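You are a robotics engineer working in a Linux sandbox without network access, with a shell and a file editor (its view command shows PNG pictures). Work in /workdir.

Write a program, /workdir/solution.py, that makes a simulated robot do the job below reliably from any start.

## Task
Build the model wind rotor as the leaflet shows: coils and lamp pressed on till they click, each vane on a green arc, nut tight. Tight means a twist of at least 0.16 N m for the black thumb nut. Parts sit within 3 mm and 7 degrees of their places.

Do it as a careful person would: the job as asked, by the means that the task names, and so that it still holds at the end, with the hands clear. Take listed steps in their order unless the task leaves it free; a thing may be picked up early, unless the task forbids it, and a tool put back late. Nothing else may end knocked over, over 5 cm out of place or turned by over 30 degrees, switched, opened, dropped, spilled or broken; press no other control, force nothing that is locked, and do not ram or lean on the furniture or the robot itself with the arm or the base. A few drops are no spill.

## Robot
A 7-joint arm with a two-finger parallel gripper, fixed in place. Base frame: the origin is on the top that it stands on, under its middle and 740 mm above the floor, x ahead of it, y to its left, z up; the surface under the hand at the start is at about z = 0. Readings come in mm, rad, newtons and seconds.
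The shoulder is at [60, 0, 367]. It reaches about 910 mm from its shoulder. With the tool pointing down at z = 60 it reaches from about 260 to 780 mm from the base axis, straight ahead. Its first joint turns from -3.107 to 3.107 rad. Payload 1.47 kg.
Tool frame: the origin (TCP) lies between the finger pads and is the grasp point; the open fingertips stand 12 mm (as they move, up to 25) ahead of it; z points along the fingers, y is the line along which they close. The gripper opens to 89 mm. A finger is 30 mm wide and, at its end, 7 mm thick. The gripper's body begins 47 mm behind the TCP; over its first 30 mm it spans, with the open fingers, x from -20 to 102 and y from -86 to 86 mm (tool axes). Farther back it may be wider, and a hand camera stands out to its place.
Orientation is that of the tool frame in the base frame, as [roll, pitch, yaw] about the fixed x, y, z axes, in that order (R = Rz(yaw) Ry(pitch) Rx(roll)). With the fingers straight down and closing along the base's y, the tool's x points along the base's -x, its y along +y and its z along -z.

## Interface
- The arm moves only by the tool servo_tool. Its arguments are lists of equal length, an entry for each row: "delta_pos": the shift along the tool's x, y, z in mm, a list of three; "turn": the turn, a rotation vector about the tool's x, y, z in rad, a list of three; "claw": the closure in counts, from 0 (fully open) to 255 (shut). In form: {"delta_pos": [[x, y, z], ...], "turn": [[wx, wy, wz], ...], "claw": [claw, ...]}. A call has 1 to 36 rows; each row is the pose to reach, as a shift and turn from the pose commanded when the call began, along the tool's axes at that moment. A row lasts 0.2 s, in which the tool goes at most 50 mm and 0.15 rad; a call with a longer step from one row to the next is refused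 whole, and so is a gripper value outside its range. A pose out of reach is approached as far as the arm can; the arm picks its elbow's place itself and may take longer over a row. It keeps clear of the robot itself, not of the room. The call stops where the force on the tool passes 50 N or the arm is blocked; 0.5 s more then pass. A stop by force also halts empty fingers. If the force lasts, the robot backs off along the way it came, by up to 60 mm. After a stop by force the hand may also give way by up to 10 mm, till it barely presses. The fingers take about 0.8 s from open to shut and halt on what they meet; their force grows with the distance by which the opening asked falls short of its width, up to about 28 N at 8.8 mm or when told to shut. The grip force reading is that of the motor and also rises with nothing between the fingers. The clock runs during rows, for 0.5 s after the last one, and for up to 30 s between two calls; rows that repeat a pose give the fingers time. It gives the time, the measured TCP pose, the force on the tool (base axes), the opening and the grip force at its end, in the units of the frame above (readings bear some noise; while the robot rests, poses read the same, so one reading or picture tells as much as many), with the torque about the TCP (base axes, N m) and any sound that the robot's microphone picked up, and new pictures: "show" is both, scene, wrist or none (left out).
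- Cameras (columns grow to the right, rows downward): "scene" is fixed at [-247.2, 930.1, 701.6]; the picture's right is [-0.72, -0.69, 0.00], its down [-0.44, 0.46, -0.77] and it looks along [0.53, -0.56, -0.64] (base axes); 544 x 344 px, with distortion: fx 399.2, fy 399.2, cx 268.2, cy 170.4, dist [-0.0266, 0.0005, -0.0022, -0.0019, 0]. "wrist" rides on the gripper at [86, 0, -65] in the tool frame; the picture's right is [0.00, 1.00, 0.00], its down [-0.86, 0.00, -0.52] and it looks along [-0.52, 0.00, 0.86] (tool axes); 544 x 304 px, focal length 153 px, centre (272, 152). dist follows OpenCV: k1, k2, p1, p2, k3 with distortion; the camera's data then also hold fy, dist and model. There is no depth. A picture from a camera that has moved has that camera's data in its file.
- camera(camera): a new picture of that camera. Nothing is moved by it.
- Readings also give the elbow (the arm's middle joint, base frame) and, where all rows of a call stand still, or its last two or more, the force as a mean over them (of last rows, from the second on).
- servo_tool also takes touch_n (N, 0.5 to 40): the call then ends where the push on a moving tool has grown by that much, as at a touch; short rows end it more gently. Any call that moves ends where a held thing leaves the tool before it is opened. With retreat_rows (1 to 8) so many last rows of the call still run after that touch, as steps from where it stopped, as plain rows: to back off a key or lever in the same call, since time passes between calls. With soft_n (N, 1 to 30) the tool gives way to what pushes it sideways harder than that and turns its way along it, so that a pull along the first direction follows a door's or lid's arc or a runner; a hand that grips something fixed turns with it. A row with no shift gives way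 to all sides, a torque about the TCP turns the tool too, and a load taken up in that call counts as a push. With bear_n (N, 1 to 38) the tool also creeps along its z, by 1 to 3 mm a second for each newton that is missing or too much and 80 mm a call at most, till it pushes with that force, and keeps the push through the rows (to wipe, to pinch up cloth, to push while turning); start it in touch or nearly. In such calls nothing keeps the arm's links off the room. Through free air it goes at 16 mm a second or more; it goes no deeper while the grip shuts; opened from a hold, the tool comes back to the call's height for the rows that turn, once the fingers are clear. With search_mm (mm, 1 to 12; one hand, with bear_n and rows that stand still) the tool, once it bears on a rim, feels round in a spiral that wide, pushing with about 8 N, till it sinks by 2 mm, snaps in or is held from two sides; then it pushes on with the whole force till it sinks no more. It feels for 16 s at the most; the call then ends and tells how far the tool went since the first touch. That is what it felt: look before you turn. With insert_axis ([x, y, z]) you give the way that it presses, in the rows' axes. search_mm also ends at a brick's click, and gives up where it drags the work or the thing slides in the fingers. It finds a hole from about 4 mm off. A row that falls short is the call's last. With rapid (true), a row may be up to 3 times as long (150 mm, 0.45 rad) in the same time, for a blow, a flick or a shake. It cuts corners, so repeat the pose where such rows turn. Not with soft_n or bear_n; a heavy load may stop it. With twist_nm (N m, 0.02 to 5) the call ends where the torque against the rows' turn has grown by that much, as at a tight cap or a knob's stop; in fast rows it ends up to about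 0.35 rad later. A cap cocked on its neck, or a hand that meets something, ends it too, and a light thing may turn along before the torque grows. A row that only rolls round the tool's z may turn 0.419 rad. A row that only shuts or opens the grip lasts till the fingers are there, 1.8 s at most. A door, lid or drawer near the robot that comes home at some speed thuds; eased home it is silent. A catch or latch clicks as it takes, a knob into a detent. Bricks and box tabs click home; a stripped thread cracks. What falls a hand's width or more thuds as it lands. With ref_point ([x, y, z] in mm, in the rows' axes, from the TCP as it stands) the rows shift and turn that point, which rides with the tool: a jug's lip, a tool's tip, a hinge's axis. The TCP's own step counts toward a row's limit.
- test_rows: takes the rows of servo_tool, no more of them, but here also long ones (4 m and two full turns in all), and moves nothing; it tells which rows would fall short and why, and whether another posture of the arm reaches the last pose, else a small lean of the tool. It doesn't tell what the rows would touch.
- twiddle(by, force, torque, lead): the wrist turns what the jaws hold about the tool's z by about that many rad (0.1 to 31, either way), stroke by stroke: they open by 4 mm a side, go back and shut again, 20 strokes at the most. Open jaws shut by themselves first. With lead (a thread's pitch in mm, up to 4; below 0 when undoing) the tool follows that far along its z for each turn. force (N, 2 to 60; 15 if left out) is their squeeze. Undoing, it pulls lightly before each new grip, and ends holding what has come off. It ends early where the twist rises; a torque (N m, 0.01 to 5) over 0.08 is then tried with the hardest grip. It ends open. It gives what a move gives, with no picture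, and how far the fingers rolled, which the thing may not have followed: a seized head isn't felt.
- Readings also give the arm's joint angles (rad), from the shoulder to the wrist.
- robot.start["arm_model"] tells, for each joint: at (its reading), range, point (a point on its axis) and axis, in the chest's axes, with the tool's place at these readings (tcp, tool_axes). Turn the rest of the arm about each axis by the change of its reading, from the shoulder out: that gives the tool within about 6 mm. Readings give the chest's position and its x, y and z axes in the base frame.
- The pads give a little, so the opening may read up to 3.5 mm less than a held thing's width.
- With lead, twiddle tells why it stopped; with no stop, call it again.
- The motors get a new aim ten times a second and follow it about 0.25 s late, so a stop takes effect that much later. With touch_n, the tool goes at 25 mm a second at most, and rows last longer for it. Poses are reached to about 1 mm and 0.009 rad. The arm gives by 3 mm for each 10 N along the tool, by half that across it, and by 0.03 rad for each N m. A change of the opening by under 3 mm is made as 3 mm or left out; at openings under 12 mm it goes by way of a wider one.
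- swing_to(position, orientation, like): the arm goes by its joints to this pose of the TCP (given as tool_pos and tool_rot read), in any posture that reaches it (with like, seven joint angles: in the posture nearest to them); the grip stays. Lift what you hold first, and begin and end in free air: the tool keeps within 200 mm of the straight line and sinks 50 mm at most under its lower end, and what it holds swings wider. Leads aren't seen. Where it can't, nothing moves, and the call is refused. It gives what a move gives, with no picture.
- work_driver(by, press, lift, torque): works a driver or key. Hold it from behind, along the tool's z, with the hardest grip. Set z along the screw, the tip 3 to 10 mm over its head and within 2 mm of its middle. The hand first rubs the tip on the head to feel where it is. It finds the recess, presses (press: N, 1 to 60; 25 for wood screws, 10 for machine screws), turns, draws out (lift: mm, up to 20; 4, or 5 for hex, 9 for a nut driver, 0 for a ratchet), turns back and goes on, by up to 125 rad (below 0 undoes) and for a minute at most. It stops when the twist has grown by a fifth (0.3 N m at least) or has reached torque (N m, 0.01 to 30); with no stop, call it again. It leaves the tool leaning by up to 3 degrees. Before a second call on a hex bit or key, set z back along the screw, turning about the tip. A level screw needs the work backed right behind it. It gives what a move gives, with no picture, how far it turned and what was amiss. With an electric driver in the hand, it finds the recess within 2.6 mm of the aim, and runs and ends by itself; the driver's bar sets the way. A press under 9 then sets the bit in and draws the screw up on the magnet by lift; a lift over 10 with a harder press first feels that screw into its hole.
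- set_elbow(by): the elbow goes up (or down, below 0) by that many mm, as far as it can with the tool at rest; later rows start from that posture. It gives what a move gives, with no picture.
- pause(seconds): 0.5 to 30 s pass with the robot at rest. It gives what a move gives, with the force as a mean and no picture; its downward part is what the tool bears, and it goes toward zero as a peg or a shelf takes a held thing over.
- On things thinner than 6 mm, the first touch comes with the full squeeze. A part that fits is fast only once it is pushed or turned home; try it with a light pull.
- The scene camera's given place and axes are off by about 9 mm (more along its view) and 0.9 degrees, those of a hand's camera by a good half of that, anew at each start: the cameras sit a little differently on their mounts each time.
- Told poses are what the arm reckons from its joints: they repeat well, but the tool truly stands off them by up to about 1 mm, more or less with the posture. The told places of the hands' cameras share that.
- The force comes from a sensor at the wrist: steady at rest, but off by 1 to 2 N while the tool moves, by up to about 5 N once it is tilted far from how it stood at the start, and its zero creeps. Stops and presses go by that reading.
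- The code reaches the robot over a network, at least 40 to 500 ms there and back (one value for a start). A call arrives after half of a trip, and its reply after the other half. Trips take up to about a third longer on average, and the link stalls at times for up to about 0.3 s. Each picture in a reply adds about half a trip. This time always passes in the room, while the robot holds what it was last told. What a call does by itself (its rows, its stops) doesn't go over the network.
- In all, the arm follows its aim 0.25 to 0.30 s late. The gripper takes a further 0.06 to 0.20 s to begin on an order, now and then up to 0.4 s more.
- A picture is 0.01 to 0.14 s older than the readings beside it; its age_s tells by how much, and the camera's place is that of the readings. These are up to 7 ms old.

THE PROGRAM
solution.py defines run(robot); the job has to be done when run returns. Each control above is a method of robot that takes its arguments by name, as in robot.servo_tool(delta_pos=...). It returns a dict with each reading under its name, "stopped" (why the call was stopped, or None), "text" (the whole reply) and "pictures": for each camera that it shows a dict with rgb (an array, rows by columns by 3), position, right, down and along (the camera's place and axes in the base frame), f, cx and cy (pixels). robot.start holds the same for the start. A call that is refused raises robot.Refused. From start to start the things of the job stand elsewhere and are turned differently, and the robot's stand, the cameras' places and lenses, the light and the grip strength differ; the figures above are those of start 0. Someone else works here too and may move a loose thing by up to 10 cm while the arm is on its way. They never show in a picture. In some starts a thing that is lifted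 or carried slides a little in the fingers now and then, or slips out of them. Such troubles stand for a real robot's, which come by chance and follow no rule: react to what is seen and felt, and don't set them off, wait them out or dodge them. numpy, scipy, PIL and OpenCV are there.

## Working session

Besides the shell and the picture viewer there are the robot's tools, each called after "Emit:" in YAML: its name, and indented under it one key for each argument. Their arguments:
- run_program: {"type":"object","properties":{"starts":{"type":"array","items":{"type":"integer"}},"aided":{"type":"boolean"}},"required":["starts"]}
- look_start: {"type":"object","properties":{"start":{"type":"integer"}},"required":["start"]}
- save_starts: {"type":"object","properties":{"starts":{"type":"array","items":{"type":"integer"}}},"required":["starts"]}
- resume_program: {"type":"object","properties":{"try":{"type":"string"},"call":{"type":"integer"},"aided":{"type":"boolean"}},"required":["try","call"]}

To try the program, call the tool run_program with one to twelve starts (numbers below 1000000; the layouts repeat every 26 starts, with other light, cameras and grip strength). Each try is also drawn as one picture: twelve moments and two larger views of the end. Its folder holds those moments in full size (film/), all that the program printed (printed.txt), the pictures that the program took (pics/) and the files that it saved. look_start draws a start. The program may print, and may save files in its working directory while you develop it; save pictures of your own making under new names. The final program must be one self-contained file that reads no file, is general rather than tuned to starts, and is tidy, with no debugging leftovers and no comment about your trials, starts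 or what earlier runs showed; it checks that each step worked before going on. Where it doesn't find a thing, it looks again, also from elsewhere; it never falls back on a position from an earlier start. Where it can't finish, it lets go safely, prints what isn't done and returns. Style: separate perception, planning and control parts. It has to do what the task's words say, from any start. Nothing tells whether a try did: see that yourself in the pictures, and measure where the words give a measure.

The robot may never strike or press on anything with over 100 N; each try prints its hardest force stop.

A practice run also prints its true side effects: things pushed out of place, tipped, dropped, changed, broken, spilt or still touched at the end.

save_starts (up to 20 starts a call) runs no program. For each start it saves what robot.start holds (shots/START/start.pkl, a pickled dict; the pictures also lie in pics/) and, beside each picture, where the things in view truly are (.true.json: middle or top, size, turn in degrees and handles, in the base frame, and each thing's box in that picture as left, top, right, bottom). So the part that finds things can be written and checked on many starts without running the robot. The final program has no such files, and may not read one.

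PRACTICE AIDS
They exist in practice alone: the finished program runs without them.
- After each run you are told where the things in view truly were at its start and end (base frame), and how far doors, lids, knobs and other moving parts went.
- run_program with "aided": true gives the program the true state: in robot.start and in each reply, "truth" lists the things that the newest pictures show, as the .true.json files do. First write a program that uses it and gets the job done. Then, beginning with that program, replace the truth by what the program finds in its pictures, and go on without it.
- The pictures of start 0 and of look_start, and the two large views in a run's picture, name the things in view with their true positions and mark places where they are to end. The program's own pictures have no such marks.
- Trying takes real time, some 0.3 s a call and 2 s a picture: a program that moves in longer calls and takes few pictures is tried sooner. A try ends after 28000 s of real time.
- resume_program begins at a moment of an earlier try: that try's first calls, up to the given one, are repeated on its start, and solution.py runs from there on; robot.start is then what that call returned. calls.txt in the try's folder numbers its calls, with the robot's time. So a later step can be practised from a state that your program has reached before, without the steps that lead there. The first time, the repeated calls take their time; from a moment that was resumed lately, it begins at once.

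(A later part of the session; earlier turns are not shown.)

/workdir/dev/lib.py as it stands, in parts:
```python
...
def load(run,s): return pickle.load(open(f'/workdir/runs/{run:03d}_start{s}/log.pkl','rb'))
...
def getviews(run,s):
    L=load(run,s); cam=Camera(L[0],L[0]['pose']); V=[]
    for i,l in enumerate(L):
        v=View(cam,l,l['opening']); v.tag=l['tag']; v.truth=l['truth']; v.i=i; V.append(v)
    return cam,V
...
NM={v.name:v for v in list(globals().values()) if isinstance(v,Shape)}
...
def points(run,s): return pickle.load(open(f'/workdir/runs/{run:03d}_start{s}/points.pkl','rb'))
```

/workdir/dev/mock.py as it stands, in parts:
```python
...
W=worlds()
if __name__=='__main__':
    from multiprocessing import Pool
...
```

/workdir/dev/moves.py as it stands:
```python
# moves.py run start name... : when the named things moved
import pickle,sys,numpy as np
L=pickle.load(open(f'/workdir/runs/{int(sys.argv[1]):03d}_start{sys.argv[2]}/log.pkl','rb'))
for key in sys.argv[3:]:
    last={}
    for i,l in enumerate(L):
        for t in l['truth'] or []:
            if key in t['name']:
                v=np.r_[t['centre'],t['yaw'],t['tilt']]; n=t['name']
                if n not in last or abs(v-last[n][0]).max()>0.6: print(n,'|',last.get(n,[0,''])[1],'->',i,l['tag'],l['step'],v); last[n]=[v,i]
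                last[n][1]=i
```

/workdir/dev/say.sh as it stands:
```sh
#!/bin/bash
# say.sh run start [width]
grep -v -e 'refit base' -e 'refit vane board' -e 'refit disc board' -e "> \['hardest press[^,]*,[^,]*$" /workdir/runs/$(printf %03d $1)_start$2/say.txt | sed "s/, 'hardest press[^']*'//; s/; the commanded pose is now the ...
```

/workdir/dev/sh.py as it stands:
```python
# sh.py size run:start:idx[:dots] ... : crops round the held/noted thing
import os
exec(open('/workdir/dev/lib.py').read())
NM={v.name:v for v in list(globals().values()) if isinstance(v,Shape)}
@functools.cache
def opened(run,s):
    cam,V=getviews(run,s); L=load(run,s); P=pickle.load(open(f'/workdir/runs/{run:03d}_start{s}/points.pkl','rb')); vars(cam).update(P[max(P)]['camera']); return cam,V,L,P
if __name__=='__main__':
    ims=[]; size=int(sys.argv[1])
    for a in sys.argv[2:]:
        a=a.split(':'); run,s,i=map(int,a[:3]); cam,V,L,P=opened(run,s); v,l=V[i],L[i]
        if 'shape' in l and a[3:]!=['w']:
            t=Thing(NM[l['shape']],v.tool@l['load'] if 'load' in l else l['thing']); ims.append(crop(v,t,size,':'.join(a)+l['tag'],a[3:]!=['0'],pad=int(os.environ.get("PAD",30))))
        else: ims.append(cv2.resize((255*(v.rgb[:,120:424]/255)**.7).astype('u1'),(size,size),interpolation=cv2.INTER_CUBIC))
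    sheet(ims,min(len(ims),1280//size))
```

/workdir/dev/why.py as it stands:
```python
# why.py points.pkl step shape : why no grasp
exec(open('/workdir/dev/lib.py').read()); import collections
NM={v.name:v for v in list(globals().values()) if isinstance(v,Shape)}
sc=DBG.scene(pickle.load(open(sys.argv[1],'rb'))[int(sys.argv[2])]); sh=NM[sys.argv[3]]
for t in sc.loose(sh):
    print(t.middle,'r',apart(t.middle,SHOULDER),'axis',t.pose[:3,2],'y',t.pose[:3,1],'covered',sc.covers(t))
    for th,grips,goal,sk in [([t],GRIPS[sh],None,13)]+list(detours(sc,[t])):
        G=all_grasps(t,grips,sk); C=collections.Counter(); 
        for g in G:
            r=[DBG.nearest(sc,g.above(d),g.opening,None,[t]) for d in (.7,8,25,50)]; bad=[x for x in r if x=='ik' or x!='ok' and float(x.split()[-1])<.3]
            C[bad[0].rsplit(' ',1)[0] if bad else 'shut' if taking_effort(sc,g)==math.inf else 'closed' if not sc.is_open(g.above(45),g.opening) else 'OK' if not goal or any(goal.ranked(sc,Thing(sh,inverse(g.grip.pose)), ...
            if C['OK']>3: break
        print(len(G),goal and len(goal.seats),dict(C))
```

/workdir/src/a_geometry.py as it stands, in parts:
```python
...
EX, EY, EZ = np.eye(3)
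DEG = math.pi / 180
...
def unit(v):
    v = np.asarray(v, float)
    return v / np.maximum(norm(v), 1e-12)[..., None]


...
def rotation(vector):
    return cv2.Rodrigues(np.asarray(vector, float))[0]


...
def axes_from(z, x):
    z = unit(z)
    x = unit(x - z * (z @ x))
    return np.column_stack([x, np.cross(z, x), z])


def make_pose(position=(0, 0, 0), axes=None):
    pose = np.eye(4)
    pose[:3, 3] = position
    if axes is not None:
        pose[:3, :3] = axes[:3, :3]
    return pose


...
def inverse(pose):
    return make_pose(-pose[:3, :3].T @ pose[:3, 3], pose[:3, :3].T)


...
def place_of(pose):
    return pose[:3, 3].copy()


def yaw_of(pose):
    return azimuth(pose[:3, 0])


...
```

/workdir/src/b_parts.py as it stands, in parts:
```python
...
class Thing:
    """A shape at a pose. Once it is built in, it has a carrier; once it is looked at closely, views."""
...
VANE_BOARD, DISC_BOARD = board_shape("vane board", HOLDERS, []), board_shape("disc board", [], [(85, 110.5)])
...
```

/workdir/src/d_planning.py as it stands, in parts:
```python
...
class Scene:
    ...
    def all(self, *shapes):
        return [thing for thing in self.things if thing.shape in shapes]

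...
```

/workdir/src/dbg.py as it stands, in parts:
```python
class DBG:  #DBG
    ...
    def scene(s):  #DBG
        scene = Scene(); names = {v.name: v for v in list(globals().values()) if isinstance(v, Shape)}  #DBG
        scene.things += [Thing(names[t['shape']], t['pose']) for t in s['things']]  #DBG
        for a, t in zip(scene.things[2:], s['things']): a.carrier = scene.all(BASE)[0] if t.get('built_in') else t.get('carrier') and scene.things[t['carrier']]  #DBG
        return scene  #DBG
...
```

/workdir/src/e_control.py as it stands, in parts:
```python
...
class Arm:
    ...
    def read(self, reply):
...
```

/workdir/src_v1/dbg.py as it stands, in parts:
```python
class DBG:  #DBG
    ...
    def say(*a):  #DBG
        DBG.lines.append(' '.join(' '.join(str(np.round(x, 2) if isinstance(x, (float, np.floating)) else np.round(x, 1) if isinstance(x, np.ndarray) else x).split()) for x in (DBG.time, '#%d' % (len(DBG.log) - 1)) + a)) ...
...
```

View /workdir/v/a.png

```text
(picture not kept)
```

```bash
cd /workdir && grep 'refit vane board' runs/017_start9/say.txt | cut -c1-130 | awk 'NR%3==1' | tail -12; dev/say.sh 17 9 190 | sed -n '/== 8 white/,/== 9/p;/== 12 vane/,/== 13/p' | cut -c1-190
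```

```text
918.2 #96 refit vane board 0.54 0.6 [0.3 0.6 0. ] -0.12 
1040.6 #109 refit vane board 0.76 0.78 [-0.1 0.4 0. ] -0.01 
1093.1 #125 refit vane board 0.75 0.82 [ 0.6 -0. 0. ] 0.03 
1124.0 #134 refit vane board 0.67 0.68 [0.3 0. 0. ] 0.0 
1158.8 #143 refit vane board 0.61 0.61 [ 0.1 -0.1 -0. ] 0.15 
1192.9 #152 refit vane board 0.68 0.68 [0. 0. 0.] -0.02 
1342.4 #166 refit vane board 0.23 0.52 [ 4.6 -1.5 -0. ] 0.35 
1782.3 #197 refit vane board 0.09 0.24 [-2.3 -2.4 0. ] 0.12 
1868.9 #211 refit vane board 0.05 0.16 [ 2.7 -4.5 0. ] 2.32 
1906.0 #223 refit vane board 0.06 0.16 [ 3. -4.2 0. ] 2.43 
1942.2 #235 refit vane board 0.07 0.16 [ 2.8 -4.1 0. ] 2.38 
1982.1 #244 refit vane board 0.08 0.17 [-1.7 -6.7 0. ] 0.11 
579 #61 ===== 8 white plate
586 #63 inspect white plate -> white plate 0.78 [198.9 -195.3 15 ] [1 0.6 0 ] level ERR[-0.1 0.7 0 ] yaw 0.0 tilt 0
590 #64 pre 0.62 ERR[-0.1 0.8 0 ] yaw 0.0 tilt 0 [-1.1 0.3 -0 2.5 0.3 0.9 0.1] cost 0.0 0.0
597 #64 gripped 30.8 [-0.3 -0.3 -0.7] [-1.1 0.4 3.4]
606 #65 load [62, 64, 63, 62] [0.6 0.2 0.4] [0.1 -0.1 -0.1] ERR[0.3 0.4 0.8] yaw -0.1 tilt 0
606 #65 refit magnet disc 0.68 0.8 [-0.4 -0.4 0 ] 0.01 ERR[-1.2 -0.5 0 ] yaw 0.0 tilt 0
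612 #65 sink 23.5 True [0 -0.2 23.2] [-0.6 -0.2 -0.5]
614 #65 sink -1.5 False [-0.2 -0.3 20.5] [-0.7 -0.2 0.7]
621 #65 > ['went: [2.1, 2.1, -20.0]' SANK]
621 #65 search [2.2 1.8 0.5] [-0.9 -0.9 0.6]
621 #65 > ['stopped in row 1: the force on the tool passed its limit at 50 N (the readings are from after the stop)']
631 #67 refit magnet disc 0.44 0.8 [1 0.9 -0 ] 0.12 ERR[-0.4 0.3 0 ] yaw 0.2 tilt 0
631 #67 review 0.64 [-0.1 -0 2.3] -0.79 ERR[-1.4 -0.7 0 ] yaw 0.2 tilt 0
631 #67 ===== 9 spacer tube
905 #94 ===== 12 vane
918 #96 inspect vane -> vane 0.73 [358.6 513.8 17.3] [-0.9 -0.5 -2 ]  ERR[-1.4 -0.2 -0.7] yaw 0.1 tilt 90
925 #98 inspect vane -> vane 0.65 [461.7 523.2 15.3] [-0.8 -0 -3.4]  ERR[-1.3 -0.8 0.3] yaw -0.2 tilt 90
935 #99 pre 0.81 ERR[-1.4 -0.3 -1.3] yaw 0.1 tilt 90 [1.4 1 -0 1.4 -0.8 1.2 2.2] cost 0.96 0.86
942 #99 gripped 42.3 [0.5 0.1 -1.8] [-0.4 1.3 0.6]
951 #100 load [57, 71, 70, 69] [0.1 -1 -0.8] [-0.8 0.2 -0.7] ERR[-2.1 -0.5 0.2] yaw 1.1 tilt 180
951 #100 refit holes 0.56 0.58 [-0.3 0.4 -0 ] 0.0 
955 #100 sink -1.5 False [0.2 -0 9.5] [-0.7 -1 1 ]
972 #100 > ['went: [-0.2, 0.6, -0.1]']
972 #100 search [0.3 0.6 9.3] [-1.4 -1.5 5.6]
973 #100 sink -1.5 False [0.1 0.3 9.3] [-0.8 -0.7 1 ]
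990 #100 > ['went: [-0.3, 0.7, -0.3]']
990 #100 search [-0.2 1.2 9.1] [-0.1 -2.3 7.7]
991 #100 sink -1.5 False [-0.5 1.6 9.1] [-1.2 -0.9 0.8]
1008 #100 > ['went: [0.1, -1.3, -0.7]']
1008 #100 search [-0.5 0.6 8.4] [-1 -0.2 6.5]
1008 #100 SETBACK the vane didn't go on
1010 #101 load [5, 7, 73, 71] [3.3 -1.6 -4 ] [3 1 -25.9] ERR[-2.4 -1.1 0.7] yaw 2.3 tilt 175
1017 #102 > ['hardest press of base, trunk or arm so far: 54 N', 'stopped: the held thing left the tool']
1017 #102 SETBACK a part slipped out of the fingers
1031 #107 candidates [(([412., 337., 57]), U, (0.14)), (([329., 339., 57]), U, (0.12)), (([401., 337., 57]), U, (0.11)), (([412., 451., 57]), U, (0.11)), (([401., 460., 57]), U, (0.1))]
1040 #109 inspect vane -> vane 0.11 [403.4 334.3 57.3] [-8.7 -3.2 -0 ] level ERR[46.4 122.3 47.3] yaw 36.8 tilt 90
1046 #111 inspect vane -> vane 0.1 [328.3 337.2 57.3] [-1 -2.2 0 ] level ERR[-28.7 125.2 47.3] yaw 27.1 tilt 90
1052 #113 inspect vane -> vane 0.11 [414.8 447.8 57.3] [3 -3.1 -0 ] level ERR[-47.2 -75.2 42.3] yaw -69.5 tilt 90
1074 #123 candidates [(([333., 338., 57]), U, (0.11)), (([329., 344., 59]), U, (0.1)), (([404., 340., 57]), U, (0.1)), (([398., 457., 57]), U, (0.09)), (([398., 457., 57]), U, (0.09))]
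1093 #125 inspect vane -> vane 0.13 [334.6 342.2 57.3] [1.9 4.1 0 ] level ERR[-22.4 130.2 47.3] yaw 46.4 tilt 90
1098 #127 inspect vane -> vane 0.13 [399.8 335.7 57.3] [-4.1 -4.3 -0 ] level ERR[42.8 123.7 47.3] yaw 25.1 tilt 90
1104 #129 inspect vane -> vane 0.11 [404.3 455.1 57.3] [6.5 -1.6 0 ] level ERR[-57.7 -67.9 42.3] yaw -5.6 tilt 90
1115 #132 candidates [(([330., 458., 57]), U, (0.14)), (([343., 459., 57]), U, (0.12)), (([329., 336., 57]), U, (0.1)), (([414., 336., 57]), U, (0.09)), (([402., 459., 57]), U, (0.09))]
1124 #134 inspect vane -> vane 0.1 [333.6 455.9 57.3] [4 -2 0] level ERR[-128.4 -67.1 42.3] yaw -9.1 tilt 90
1128 #136 inspect vane -> vane 0.12 [330.6 456 57.3] [-12.1 -2.8 0 ] level ERR[-131.4 -67 42.3] yaw 18.9 tilt 90
1141 #139 candidates [(([324., 317., 57]), U, (0.29)), (([330., 325., 57]), U, (0.27)), (([411., 478., 63]), U, (0.23)), (([324., 446., 57]), U, (0.22)), (([339., 436., 57]), U, (0.17))]
1152 #141 inspect vane -> vane 0.08 [316.2 322.9 57.3] [-8.1 6.2 0 ] level ERR[-40.8 110.9 47.3] yaw -48.0 tilt 90
1158 #143 inspect vane -> vane 0.1 [412.6 479.1 63.3] [1.3 0.6 -0 ] level ERR[-49.4 -43.9 48.3] yaw -87.6 tilt 90
1164 #145 inspect vane -> vane 0.1 [317.7 443.9 57.3] [-6.4 -2.2 -0 ] level ERR[-144.3 -79.1 42.3] yaw 80.2 tilt 90
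1180 #148 candidates [(([343., 455., 63]), U, (0.08)), (([339., 340., 57]), U, (0.08)), (([329., 456., 63]), U, (0.07)), (([334., 333., 57]), U, (0.07)), (([410., 337., 57]), U, (0.0))]
1188 #150 inspect vane -> vane 0.1 [330.4 457 63.3] [-12.5 1.6 -0 ] level ERR[-131.6 -66 48.3] yaw 19.9 tilt 90
1192 #152 inspect vane -> vane 0.09 [330.1 457.3 63.3] [1.1 1.3 -0 ] level ERR[-131.9 -65.7 48.3] yaw 20.6 tilt 90
1203 #154 inspect vane -> vane 0.59 [355.6 212.3 11 ] [0.1 3.7 3.9]  ERR[-1.4 0.3 1 ] yaw -0.4 tilt 90
1216 #155 pre 0.41 ERR[-0.5 0.3 0.1] yaw 1.7 tilt 90 [1.1 1 -0 1.3 -0.8 1 1.9] cost 1.86 1.79
1225 #155 gripped 42.3 [1.1 -0 -1.7] [-0.5 0.4 2.9]
1235 #156 load [31, 63, 62, 60] [-0.7 -3.2 0.4] [-0.2 0.4 -0.8] ERR[-2 -0.2 1.6] yaw -1.4 tilt 179
1235 #156 refit holes 0.78 0.83 [-0.4 0.3 0 ] -0.0 
1240 #156 sink -1.5 False [-0.8 0.1 0 ] [-2 -0.5 0.7]
1252 #158 inspect vane -> vane 0.6 [343.1 457.3 57.3] [1.7 -0.5 -0 ] level ERR[0.1 -0.7 0.3] yaw 0.1 tilt 180
1252 #158 round collar 2 0.72 [-2.7 3.3 -0 ] ERR[-0.3 -0.9 -0.5] tilt 0
1257 #159 pre 0.7 ERR[-0.1 -0.6 0.3] yaw 0.4 tilt 180 [1 0.4 0 2.1 0.2 0.5 -0.8] cost 0.0 0.0
1265 #159 gripped 19.6 [0.1 0.9 -0.1] [-0.3 0.2 0.6]
1274 #160 load [49, 68, 68, 66] [-0 -0.5 -2.7] [0.5 6.4 -1.7] ERR[-0.2 0.3 -1.2] yaw -1.9 tilt 180
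1274 #160 refit white plate 0.54 0.6 [1 0.4 0 ] -0.29 ERR[0.1 0.3 0 ] yaw -0.4 tilt 0
1277 #160 sink -1.5 False [0.5 -0.5 5.1] [-0.4 -0.2 2.1]
1285 #160 > ['went: [1.5, 2.7, -5.2]' SANK]
1285 #160 search [1.2 3.5 -0.4] [-0.2 0.4 1.7]
1293 #162 refit white plate 0.45 0.59 [-0.9 -0.2 0 ] 1.42 ERR[-0.6 0.4 0 ] yaw -1.0 tilt 0
1293 #162 review 0.59 [0.1 0.1 -4.1] 2.34 ERR[-0.9 -1.1 0 ] yaw 0.0 tilt 180
1293 #162 ===== 13 vane
```

```bash
cd /workdir && export OMP_NUM_THREADS=1; (timeout 250 python3 dev/why.py runs/017_start1/points.pkl 17 vane; timeout 100 python3 dev/why.py runs/017_start12/points.pkl 17 lamp) & (timeout 100 python3 dev/why.py runs/017_start5/points.pkl 17 coil;  timeout 100 python3 dev/why.py runs/017_start9/points.pkl 17 'thumb nut';  timeout 200 python3 dev/why.py runs/017_start3/points.pkl 17 vane) > /tmp/b.txt; wait; cat /tmp/b.txt
```

```text
[417.42 335.01  21.73] r 489.88074173186186 axis [0.86 0.5  0.02] y [-0.5   0.86 -0.1 ] covered False
12 None {'ik': 10, 'h-table': 2}
162 6 {'h-backdr': 48, 'ik': 51, 'h-table': 63}
3024 46 {'h-backdr': 686, 'ik': 848, 'h-table': 1490}
[164.48  99.25  11.26] r 144.11062325048832 axis [-0.99  0.1   0.01] y [0.1  0.99 0.  ] covered False
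189 None {"h-robot'": 72, 'ik': 117}
180 36 {"h-robot'": 85, 'h-table': 15, 'ik': 80}
1820 17 {'ik': 1222, "h-robot'": 593, 'h-table': 5}
[ 13.93 245.2    0.75] r 249.48655626664777 axis [-0.08  0.02  1.  ] y [-0.    1.   -0.02] covered False
48 None {'ik': 10, "h-robot'": 24, 'h-table': 14}
336 36 {"h-robot'": 103, 'ik': 144, 'h-table': 89}
[435.44 -24.24  13.04] r 376.221933542211 axis [ 1.    0.01 -0.02] y [ 0.01 -1.    0.  ] covered False
54 None {'ik': 37, 'h-backdr': 17}
348 36 {'ik': 120, 'h-backdr': 218, 'h-table': 8, 'h-base': 2}
3640 24 {'h-backdr': 3172, 'ik': 462, 'h-base': 6}
[434.75  94.84  13.71] r 386.56659424547087 axis [ 1.    0.01 -0.1 ] y [ 0.01 -1.   -0.  ] covered False
45 None {'h-backdr': 21, 'ik': 23, 'h-table': 1}
330 36 {'h-backdr': 232, 'ik': 89, 'h-table': 2, 'h-base': 5, 'h-lamp': 2}
3640 24 {'h-backdr': 3305, 'ik': 330, 'h-base': 5}
[138.93 440.9    6.41] r 447.9144825197841 axis [ 0.03 -0.08  1.  ] y [0.02 1.   0.08] covered False
24 None {'h-vane b': 23, 'ik': 1}
336 36 {'h-vane b': 195, 'h-table': 80, 'ik': 61}
[220.97  36.17   7.85] r 164.98375878103442 axis [-0.05  1.    0.  ] y [0.77 0.03 0.64] covered False
0 None {}
810 8 {'h-table': 810}
4977 42 {'h-table': 4832, "h-robot'": 27, 'h-spacer': 64, 'ik': 32, 'h-lamp': 11, 'h-vane': 11}
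[181.11 164.89   8.37] r 204.59040586368408 axis [-0.76  0.64  0.08] y [-0.39 -0.56  0.73] covered False
6 None {'h-table': 6}
918 8 {'h-table': 420, "h-robot'": 225, 'ik': 263, 'h-base': 1, 'h-spacer': 8, 'h-vane': 1}
5859 44 {'h-table': 1860, "h-robot'": 850, 'ik': 3122, 'h-spacer': 23, 'h-base': 3, 'h-vane': 1}
```

```bash
cd /workdir && for s in 1 3 7 9; do echo "== $s"; dev/say.sh 17 $s 150 | sed -n '/== 10 vane/,/== 14/p' | grep -e ' load' -e sink -e search -e 'refit holes' -e gripped -e SETBACK -e review| sed 's/ tilt.*//; s/^[0-9]* //; s/load \[\([0-9]*\), \([0-9]*\), [0-9]*, [0-9]*\]/load \1,\2/; s/sink -1.5 [A-Za-z]* \(\[[^]]*\]\).*/SINK\1/; s/search \(\[[^]]*\]\).*/SRCH\1/; s/gripped \([0-9.]*\).*/G\1/; s/refit holes [0-9.]* \([0-9.]*\) \(\[[^]]*\]\).*/holes\1\2/; s/review \([0-9.]*\) \(\[[^]]*\]\).*/rev\1\2/' | awk '{k=$1; $1=""; if(k!=p){printf "\n%s",k}; printf "%s",$0; p=k}' | grep -v "can't be" | cut -c1-230; echo; done; cat > /tmp/a.py <<'EOF'
exec(open('/workdir/dev/lib.py').read())
P=points(17,9)
for k in (1,10,12,13,14,15,16): b=DBG.scene(P[k]).all(VANE_BOARD)[0]; print(k,place_of(b.pose),yaw_of(b.pose)/DEG)
EOF
python3 /tmp/a.py; python3 dev/moves.py 17 9 'vane board' | tail
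```

```text
== 1

#75 G43.7 SETBACK the arm was stopped on its way
#76 load 67,80 [-0.1 -0.1 -0.5] [-0.4 0.7 -0.5] ERR[-1.1 -0.5 -0.6] yaw -4.9
#79 load 68,82 [-0 -1.2 0.2] [0.3 -0.1 2.5] ERR[-2 -0.1 -0.3] yaw -4.4 holes0.79[0.2 0.2 -0 ] SINK[-1.8 0.8 3 ] SRCH[-12.2 4.2 -0.6]
#82 G19.5
#83 load 57,73 [-0 -0.5 -2.2] [-0.8 2 0.1] ERR[-0.2 0.1 -1.2] yaw 0.8 SINK[-0.5 -0.6 -1.3]
#85 rev0.67[0 -0.2 -2 ]
#86 SETBACK the vane is no longer where it was
#91 G43.7
#92 load 69,72 [-0.2 -0.1 -0.1] [0.4 0.5 1.1] ERR[-0.1 0.9 0.1] yaw 1.1 holes0.25[-0 -0 0] SINK[0.6 0.1 -0.6]
#95 G19.5
#96 load 57,62 [-0 -0.4 -5.6] [-0.1 3.6 -0.8] ERR[0.7 0.1 -5.1] yaw 0.2 SINK[0.5 0.4 0.3]
#98 rev0.74[0.1 -0.2 -3.7]
#101 G43.7
#102 load 57,70 [0 -1.1 -0.2] [0.9 -0.9 2.6] ERR[-1.8 0.4 0.2] yaw 1.7 holes0.77[0.8 -0.4 -0 ] SINK[-0.2 -0.2 0.3]
#105 G19.5
#106 load 44,59 [-0 -0.2 -3.2] [0.3 5 -0.2] ERR[0.5 0.7 -2.1] yaw 0.8 SINK[0.6 -0.2 3.9] SRCH[-0.5 -2.6 -1.5]
#108 rev0.6[-0.8 -0.3 -0 ]
#111 G27.6

== 3

#64 G43.6
#65 load 56,64 [0.1 1.7 -1 ] [1.5 0 -3.3] ERR[-3.3 0.4 0.5] yaw -1.3 holes0.74[-0.2 -0.3 -0 ] SINK[0.3 0.1 4.9] SRCH[1.3 3.4 -0.8]
#68 G19.6
#69 load 49,73 [-0 -1 2] [-0.4 1.1 2 ] ERR[1.4 0.4 1.9] yaw 2.4 SINK[0.6 0.1 1.9]
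#71 rev0.68[0.6 -0.1 0.3]
#74 G43.6
#75 load 43,55 [-0.1 0.6 3.2] [1 -0.1 -1.7] ERR[0.4 0.1 4.6] yaw -1.8 holes0.5[-0.1 0.2 -0 ] SINK[-0.1 -0.2 3.2] SRCH[0.2 0.5 2.4]
#78 G19.6
#79 load 45,67 [0.1 0.4 -2.2] [-0.9 -1.7 -0.9] ERR[-0.2 -0.2 -1.1] yaw -0.3 SINK[0.4 -0 -1.8]
#81 rev0.7[-0.1 -0.3 -1 ]
#84 G43.6
#85 load 52,80 [0.1 -2.1 -0.1] [-0 0.2 0.9] ERR[-2.2 0.2 0.7] yaw 0.0 holes0.65[-1 -0.4 -0 ] SINK[-0.1 0.4 -0.6]
#88 G19.6
#89 load 47,67 [0 -0.1 1.4] [-0.6 -1.5 0.6] ERR[0.3 0.9 1.3] yaw 0.2 SINK[0.1 0.4 0.6]
#91 rev0.76[-0.2 0.3 -0.8]
#94 G43.6
#95 load 44,69 [0 -1.8 0.7] [-1 -0.2 2.8] ERR[-1.5 0.3 1.8] yaw 1.9 holes0.77[-1.1 -0.2 0 ] SINK[-0.8 0.1 0.6]
#98 G19.6
#99 load 55,69 [0 -0.2 -0.2] [-0.6 0.6 2 ] ERR[0 0.3 -0.1] yaw 2.0 SINK[0.8 -0.5 -0 ]
#101 rev0.66[0.6 -0.4 -1.5]

== 7

#67 G43.6
#68 load 48,78 [0 -2.8 0.5] [-1.2 0.2 -0.1] ERR[-2.2 -0.2 0.3] yaw 1.8 holes0.53[-0.2 -0.4 -0 ] SINK[0.7 0.1 5.4] SRCH[-3.7 -1.5 -0.9]
#71 G19.6
#72 load 36,69 [0 -0.7 -1.2] [-0.4 -1.8 -2.2] ERR[0.6 0.9 2.1] yaw -2.5 SINK[0.8 0.4 1.6]
#74 rev0.74[0.3 -0.3 -0.4]
#77 G43.6 SETBACK a part slipped out of the fingers
#124 G43.6
#125 load 28,79 [0.1 -3.9 -0.3] [-1.1 0.2 -2.2] ERR[-2.1 0.4 0.3] yaw 1.9 holes0.54[-0.4 -0.1 -0 ] SINK[0.5 -0.3 4.9] SRCH[1.6 -4.7 -0.1]
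#128 G19.6
#129 load 60,69 [0 -0.1 -0.9] [-0.3 1.3 0.4] ERR[-0.1 -0.6 -0.3] yaw 0.0 SINK[-0.4 -0.2 -0.8]
#131 rev0.68[0 -0.2 -0.6]
#136 G42.4
#137 load 22,53 [0.8 -1.9 0.7] [-1.8 0.3 1.3] ERR[-1.5 -0.8 0.6] yaw 3.9 holes0.82[2 2.1 0 ] SINK[-0.5 -0.1 5.7] SRCH[-2.8 -0.8 0.4]
#140 G19.6
#141 load 53,77 [-0 -0.5 -1 ] [-0.7 2.5 1.3] ERR[-0.2 0.1 -0.5] yaw 1.5 SINK[0.6 0.2 5.5] SRCH[-1.2 -1.4 -0 ]
#143 rev0.62[0.4 0 -0.4]
#144 G42.8
#145 load 48,60 [0.2 0.5 0.7] [-0.6 -1 0.1] ERR[0.1 -0.2 1.1] yaw 0.5 holes0.51[-1 -0.3 -0 ] SINK[-0.1 -0.2 -0.1]
#148 G19.6
#149 load 60,75 [-0 -0.4 3.4] [-0.1 -1.4 2.4] ERR[0.3 0.5 4.2] yaw 2.9 SINK[0.7 0.8 2.5]
#151 rev0.59[0.6 0.7 -1.5]

== 9

#77 G42.8
#78 load 43,62 [-0.7 -2.1 -1.1] [0.6 0.4 -1.3] ERR[-3.2 0.3 0 ] yaw -1.2 holes0.58[-0.4 0.5 -0 ] SINK[-0.3 -0.4 -0.6]
#81 G19.6
#82 load 20,49 [0 -0.6 1.7] [-0.5 -0.7 1.2] ERR[0.6 0.1 2.4] yaw 0.5 SINK[0.4 0.2 2.4]
#84 rev0.58[-0.1 -0.3 0.5]
#87 G43.5
#88 load 47,75 [0 -2.1 -0.4] [0.5 -0.1 -4.9] ERR[-3.2 0.1 1 ] yaw 3.1 holes0.63[-0.6 0.2 -0 ] SINK[-0.7 0.4 -0.1]
#91 G19.6
#92 load 48,75 [0 -0.6 -1.3] [-0.4 -0.8 -1.2] ERR[-0.6 0.8 -0.2] yaw -2.0 SINK[-0 0.5 -1.2]
#94 rev0.59[-0.5 -0.3 -1.6]
#99 G42.3
#100 load 57,71 [0.1 -1 -0.8] [-0.8 0.2 -0.7] ERR[-2.1 -0.5 0.2] yaw 1.1 holes0.58[-0.3 0.4 -0 ] SINK[0.2 -0 9.5] SRCH[0.3 0.6 9.3] SINK[0.1 0.3 9.3] SRCH[-0.2 1.2 9.1] SINK[-0.5 1.6 9.1] SRCH[-0.5 0.6 8.4] SETBACK the vane didn't
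#101 load 5,7 [3.3 -1.6 -4 ] [3 1 -25.9] ERR[-2.4 -1.1 0.7] yaw 2.3
#102 SETBACK a part slipped out of the fingers
#155 G42.3
#156 load 31,63 [-0.7 -3.2 0.4] [-0.2 0.4 -0.8] ERR[-2 -0.2 1.6] yaw -1.4 holes0.83[-0.4 0.3 0 ] SINK[-0.8 0.1 0 ]
#159 G19.6
#160 load 49,68 [-0 -0.5 -2.7] [0.5 6.4 -1.7] ERR[-0.2 0.3 -1.2] yaw -1.9 SINK[0.5 -0.5 5.1] SRCH[1.2 3.5 -0.4]
#162 rev0.59[0.1 0.1 -4.1]
#163 G42.8
#164 load 37,55 [-0.5 3.9 0.5] [0.1 -0.6 1 ] ERR[-3.3 -0.7 2 ] yaw 1.6 holes0.83[-0.5 0 0 ] SINK[-1.4 0 0.7]
#167 G19.6
#168 load 51,68 [-0 -0.2 -3.3] [0.1 2.9 2.6] ERR[-0.5 -0.8 -0.7] yaw 2.8 SINK[1.4 0.4 5.4] SRCH[0.5 -0.8 -0.6]
#170 rev0.47[0.3 0.3 2 ]

1 [314.64 394.46   0.  ] -90.00572817088056
10 [314.54 394.8    0.  ] -89.96000653297628
12 [314.34 394.25   0.  ] -89.8614517448311
13 [311.96 397.95  -0.05] -90.61424132747031
14 [317.15 396.12  -0.48] -90.24284077565048
15 [316.98 398.    -0.48] -90.35394553972367
16 [316.98 398.    -0.48] -90.35394553972367
```

```bash
cd /workdir && cat > dev/held.py <<'EOF'
# in-hand benchmark: first 'over' picture after each grip
exec(open('/workdir/dev/lib.py').read()); import re,collections
def cases(pat='01[4-9]'):
    for d in sorted(glob.glob(f'/workdir/runs/{pat}_start*')):
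        run,s=int(d.split('/')[-1][:3]),int(d.split('start')[1].split('_')[0])
        try: cam,V=getviews(run,s); L=load(run,s); P=points(run,s)
        except Exception as e: continue
        if (run,s)==(17,13): continue
        vars(cam).update(P[max(P)]['camera']); fresh=False
        for line in open(d+'/say.txt'):
            w=line.split()
            if len(w)<3: continue
            if w[2]=='pre': lying=60<int((re.findall(r'tilt (\d+)',line)+[0])[0])<120; pre=int(w[1][1:])
            if w[2]=='gripped': fresh=True
            if w[2]=='load' and fresh:
                fresh=False; i=int(w[1][1:]); br=[np.array(x.replace(',',' ').split(),float) for x in re.findall(r'\[([^\]]*)\]',line)]
                if len(br)<4 or len(br[0])!=4 or 'load' not in L[i]: continue
                sh=NM[L[i]['shape']]; R=rotation(br[2]*DEG); off=make_pose(br[1]+sh.middle-R@sh.middle,R); seen=V[i].tool@L[i]['load']
                truth=Thing(sh,seen).middle-br[3]; sc=DBG.scene(P[min(L[i]['step'],max(P))])
                down=(L[pre]['thing'][:3,:3]*0+V[pre].tool[:3,:3]).T@-EZ
                yield f'{run}:{s}:{i}',V[i],Thing(sh,seen@inverse(off)),Thing(sh,seen),truth,lying,V[i].tool[:3,:3]@down
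if __name__=='__main__':
    G=collections.defaultdict(list)
    for name,v,prior,old,truth,lying,down in cases():
        ray=unit(prior.middle-v.eye); F=axes_from(ray,v.tool[:3,1])[:,[0,1,2]]
        G[prior.shape.name,lying].append((name,(prior.middle-truth)@F,(old.middle-truth)@F,ray[2]))
    for k,g in G.items():
        a=np.array([x[1] for x in g]); b=np.array([x[2] for x in g]); print(k,len(g),'prior(side,across,ray)',a.mean(0),a.std(0),'fit',b.mean(0),b.std(0))
        if k[1]:
            for x in g: print('   ',x[0],np.round(x[1],1),np.round(x[2],1),round(x[3],1))
EOF
OMP_NUM_THREADS=1 timeout 500 python3 dev/held.py
```

```text
('vane', True) 18 prior(side,across,ray) [ 0.22  0.69 -0.19] [0.47 0.73 1.03] fit [0.18 0.53 1.41] [0.41 0.6  1.91]
    16:34:24 [ 0.8  1.8 -2.2] [0.3 0.6 1.6] -0.2
    17:1:76 [0.6 0.1 1. ] [ 0.5 -0.4  1.2] -0.2
    17:1:92 [ 0.7 -0.  -0.2] [ 0.9 -0.1 -0.1] -1.0
    17:1:102 [-0.4  0.3  0.7] [-0.4  0.   1.8] 0.1
    17:12:38 [ 1.2  0.9 -0.8] [ 0.9  0.3 -0.5] -0.9
    17:3:65 [-0.3  1.7  1.4] [-0.3  0.8  3.2] -0.1
    17:3:75 [-0.  -0.3 -1.4] [-0.  -0.1 -4.6] -1.0
    17:3:85 [-0.3  0.8  0. ] [-0.2  0.9  2.1] -0.1
    17:3:95 [-0.3  1.1 -0.2] [-0.3  1.7  1.7] 0.1
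    17:7:68 [ 0.2 -0.3 -0.6] [0.2 0.6 2.1] -0.1
    17:7:125 [-0.5  0.4 -1.9] [-0.4  0.5  2. ] -0.1
    17:7:137 [ 0.1 -0.  -0.4] [0.5 0.3 1.7] 0.2
    17:7:145 [ 0.5 -0.6 -0.3] [ 0.2 -0.2 -1.1] -1.0
    17:9:78 [0.6 1.2 0.9] [0.5 0.2 3.2] -0.1
    17:9:88 [-0.1  1.5  1. ] [-0.   1.2  3.1] -0.1
    17:9:100 [0.2 1.1 1.1] [0.1 0.4 2.1] -0.1
    17:9:156 [ 0.6  1.4 -1.2] [0.7 1.3 2.1] 0.1
    17:9:164 [ 0.3  1.5 -0.4] [0.1 1.6 3.6] 0.1
('vane', False) 16 prior(side,across,ray) [-0.02  0.6  -0.85] [0.59 0.83 0.7 ] fit [-0.    0.13 -0.03] [0.42 1.13 1.9 ]
('lamp', True) 9 prior(side,across,ray) [-0.1   0.49  0.02] [0.49 1.08 0.82] fit [-0.19 -0.62 -1.82] [0.51 1.09 4.31]
    17:1:23 [-0.1 -1.2  0.7] [ 0.  -1.1  0.6] -0.7
    17:1:27 [-0.3 -0.1 -0.6] [-0.5 -1.   2.1] 0.1
    17:11:23 [-0.   0.1  0.1] [0.2 0.7 2. ] -0.5
    17:11:27 [-0.4  0.3  0.7] [-0.3 -0.4 -3.9] -1.0
    17:12:23 [ 0.1  2.1 -1.5] [ -0.9  -3.  -10.6] 0.2
    17:3:23 [-1.2  2.5 -1.1] [-1.   0.6  1.2] 0.0
    17:5:48 [0.4 0.1 0.4] [ 0.2 -0.3 -7.5] -1.0
    17:7:23 [0.7 0.4 1. ] [0.7 0.2 1. ] 0.0
    17:9:23 [-0.   0.2  0.4] [-0.2 -1.3 -1.3] 0.1
('coil', False) 19 prior(side,across,ray) [-0.11 -0.09 -0.09] [0.44 0.63 0.65] fit [-0.11 -0.07 -0.12] [0.42 0.79 0.67]
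('bearing', False) 4 prior(side,across,ray) [-0.08  0.25 -0.01] [0.4  0.08 0.8 ] fit [-0.08  0.18  0.01] [0.4  0.08 0.8 ]
('magnet disc', False) 4 prior(side,across,ray) [-0.4   1.84 -0.35] [0.45 1.23 0.33] fit [-0.47  0.35 -0.04] [0.29 0.59 0.45]
('white plate', False) 4 prior(side,across,ray) [-0.26 -0.22  0.41] [0.24 0.64 0.45] fit [-0.22  0.32 -0.08] [0.11 0.21 0.36]
('spacer tube', False) 4 prior(side,across,ray) [-0.23 -0.27  0.32] [0.45 0.56 0.38] fit [-0.12 -0.74  0.47] [0.43 0.6  0.53]
('lamp', False) 4 prior(side,across,ray) [-0.23 -0.84 -0.22] [0.1  0.29 0.57] fit [-0.23 -0.84 -0.22] [0.16 0.29 0.58]
('green plate', False) 8 prior(side,across,ray) [-0.22 -0.04 -0.02] [0.51 0.38 0.62] fit [ 0.01  0.07 -0.22] [0.37 0.44 0.28]
('collar', False) 1 prior(side,across,ray) [0.84 0.1  0.37] [0. 0. 0.] fit [0.84 0.17 0.3 ] [0. 0. 0.]
```

```bash
cd /workdir && dev/say.sh 17 1 170 | sed -n '/== 13 vane/,$p' | head -12; grep -n "vane.*ERR" runs/017_start1/say.txt | grep round | head -8 | cut -c1-150; PAD=40 python3 dev/sh.py 320 17:9:100 17:9:101 17:9:107:w 17:9:207:w 17:1:86 17:1:113:w 17:7:80:w 17:9:206:w;  dev/say.sh 17 7 170 | sed -n '/== 11 vane/,$p' | head -8;  python3 dev/moves.py 17 7 'vane' | tail -12
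```

```text
957 #108 ===== 13 vane
967 #110 inspect thumb nut -> thumb nut 0.65 [432.1 233.4 13.5] [-0.2 -0.2 -0 ] level 
975 #111 pre 0.63  [0.7 0.5 0 2.2 -0.5 0.7 -0.7] cost 0.33 0.33
982 #111 gripped 27.6 [0.3 -0.1 0.3] [0.1 -0.3 -0.2]
990 #112 load [76, 62, 61, 60] [-0 -0 0.1] [0 -0 0] 
993 #112 sink -3 False [-0.3 -0 -0.2] [0.6 0 0.4]
996 #112 SETBACK the vane can't be taken
1003 #114 SETBACK the vane can't be taken
1010 #116 SETBACK the vane can't be taken
1017 #118 SETBACK the vane can't be taken
1025 #120 SETBACK the vane can't be taken
1032 #122 SETBACK the vane can't be taken
241:788.5 #88 round vane 2 0.52 [ -0.2 -7.2 -14.2] ERR[ 7.4 -11. -14.1] yaw 12.7 tilt 90
938 #74 ===== 11 vane
948 #76 inspect vane -> vane 0.84 [411.4 267.2 12.2] [-1 -0.8 -1.8]  ERR[0.4 0.2 -0.8] yaw 0.4 tilt 90
957 #77 pre 0.8 ERR[0.4 0.2 -0.3] yaw 0.3 tilt 90 [1.2 0.7 0 2.6 1 -0.9 0.4] cost 0.65 0.5
966 #77 touched [0.4 -0 -0.4] [-0.7 0.3 0.6]
969 #77 gripped 43.6 [-0.6 -0.1 0.2] [-0.6 0.5 0.4]
973 #77 > ['heard: thud', 'stopped in row 5: the held thing left the tool']
973 #77 SETBACK a part slipped out of the fingers
984 #79 refit magnet disc 0.23 0.54 [-0.3 1.8 -0 ] -0.04 ERR[1 0.4 -0 ] yaw -0.3 tilt 0
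rotor vane | 232 -> 233 refresh 14 [ 260.   60.  100. -149.    0.]
rotor vane | 233 -> 233 refresh 14 [382.  40.  10. 162.  90.]
rotor vane | 233 -> 233 refresh 14 [333. 115. 100.  30.   0.]
rotor vane | 233 -> 233 refresh 14 [269. 124. 100. 120.   0.]
rotor vane | 233 -> 234 refresh 14 [ 260.   60.  100. -149.    0.]
rotor vane | 234 -> 234 refresh 14 [382.  40.  10. 162.  90.]
rotor vane | 234 -> 234 refresh 14 [333. 115. 100.  30.   0.]
rotor vane | 234 -> 234 refresh 14 [269. 124. 100. 120.   0.]
rotor vane | 234 -> 235 refresh 14 [ 260.   60.  100. -149.    0.]
rotor vane | 235 -> 235 refresh 14 [382.  40.  10. 162.  90.]
rotor vane | 235 -> 235 refresh 14 [333. 115. 100.  30.   0.]
rotor vane | 235 -> 235 refresh 14 [269. 124. 100. 120.   0.]
```

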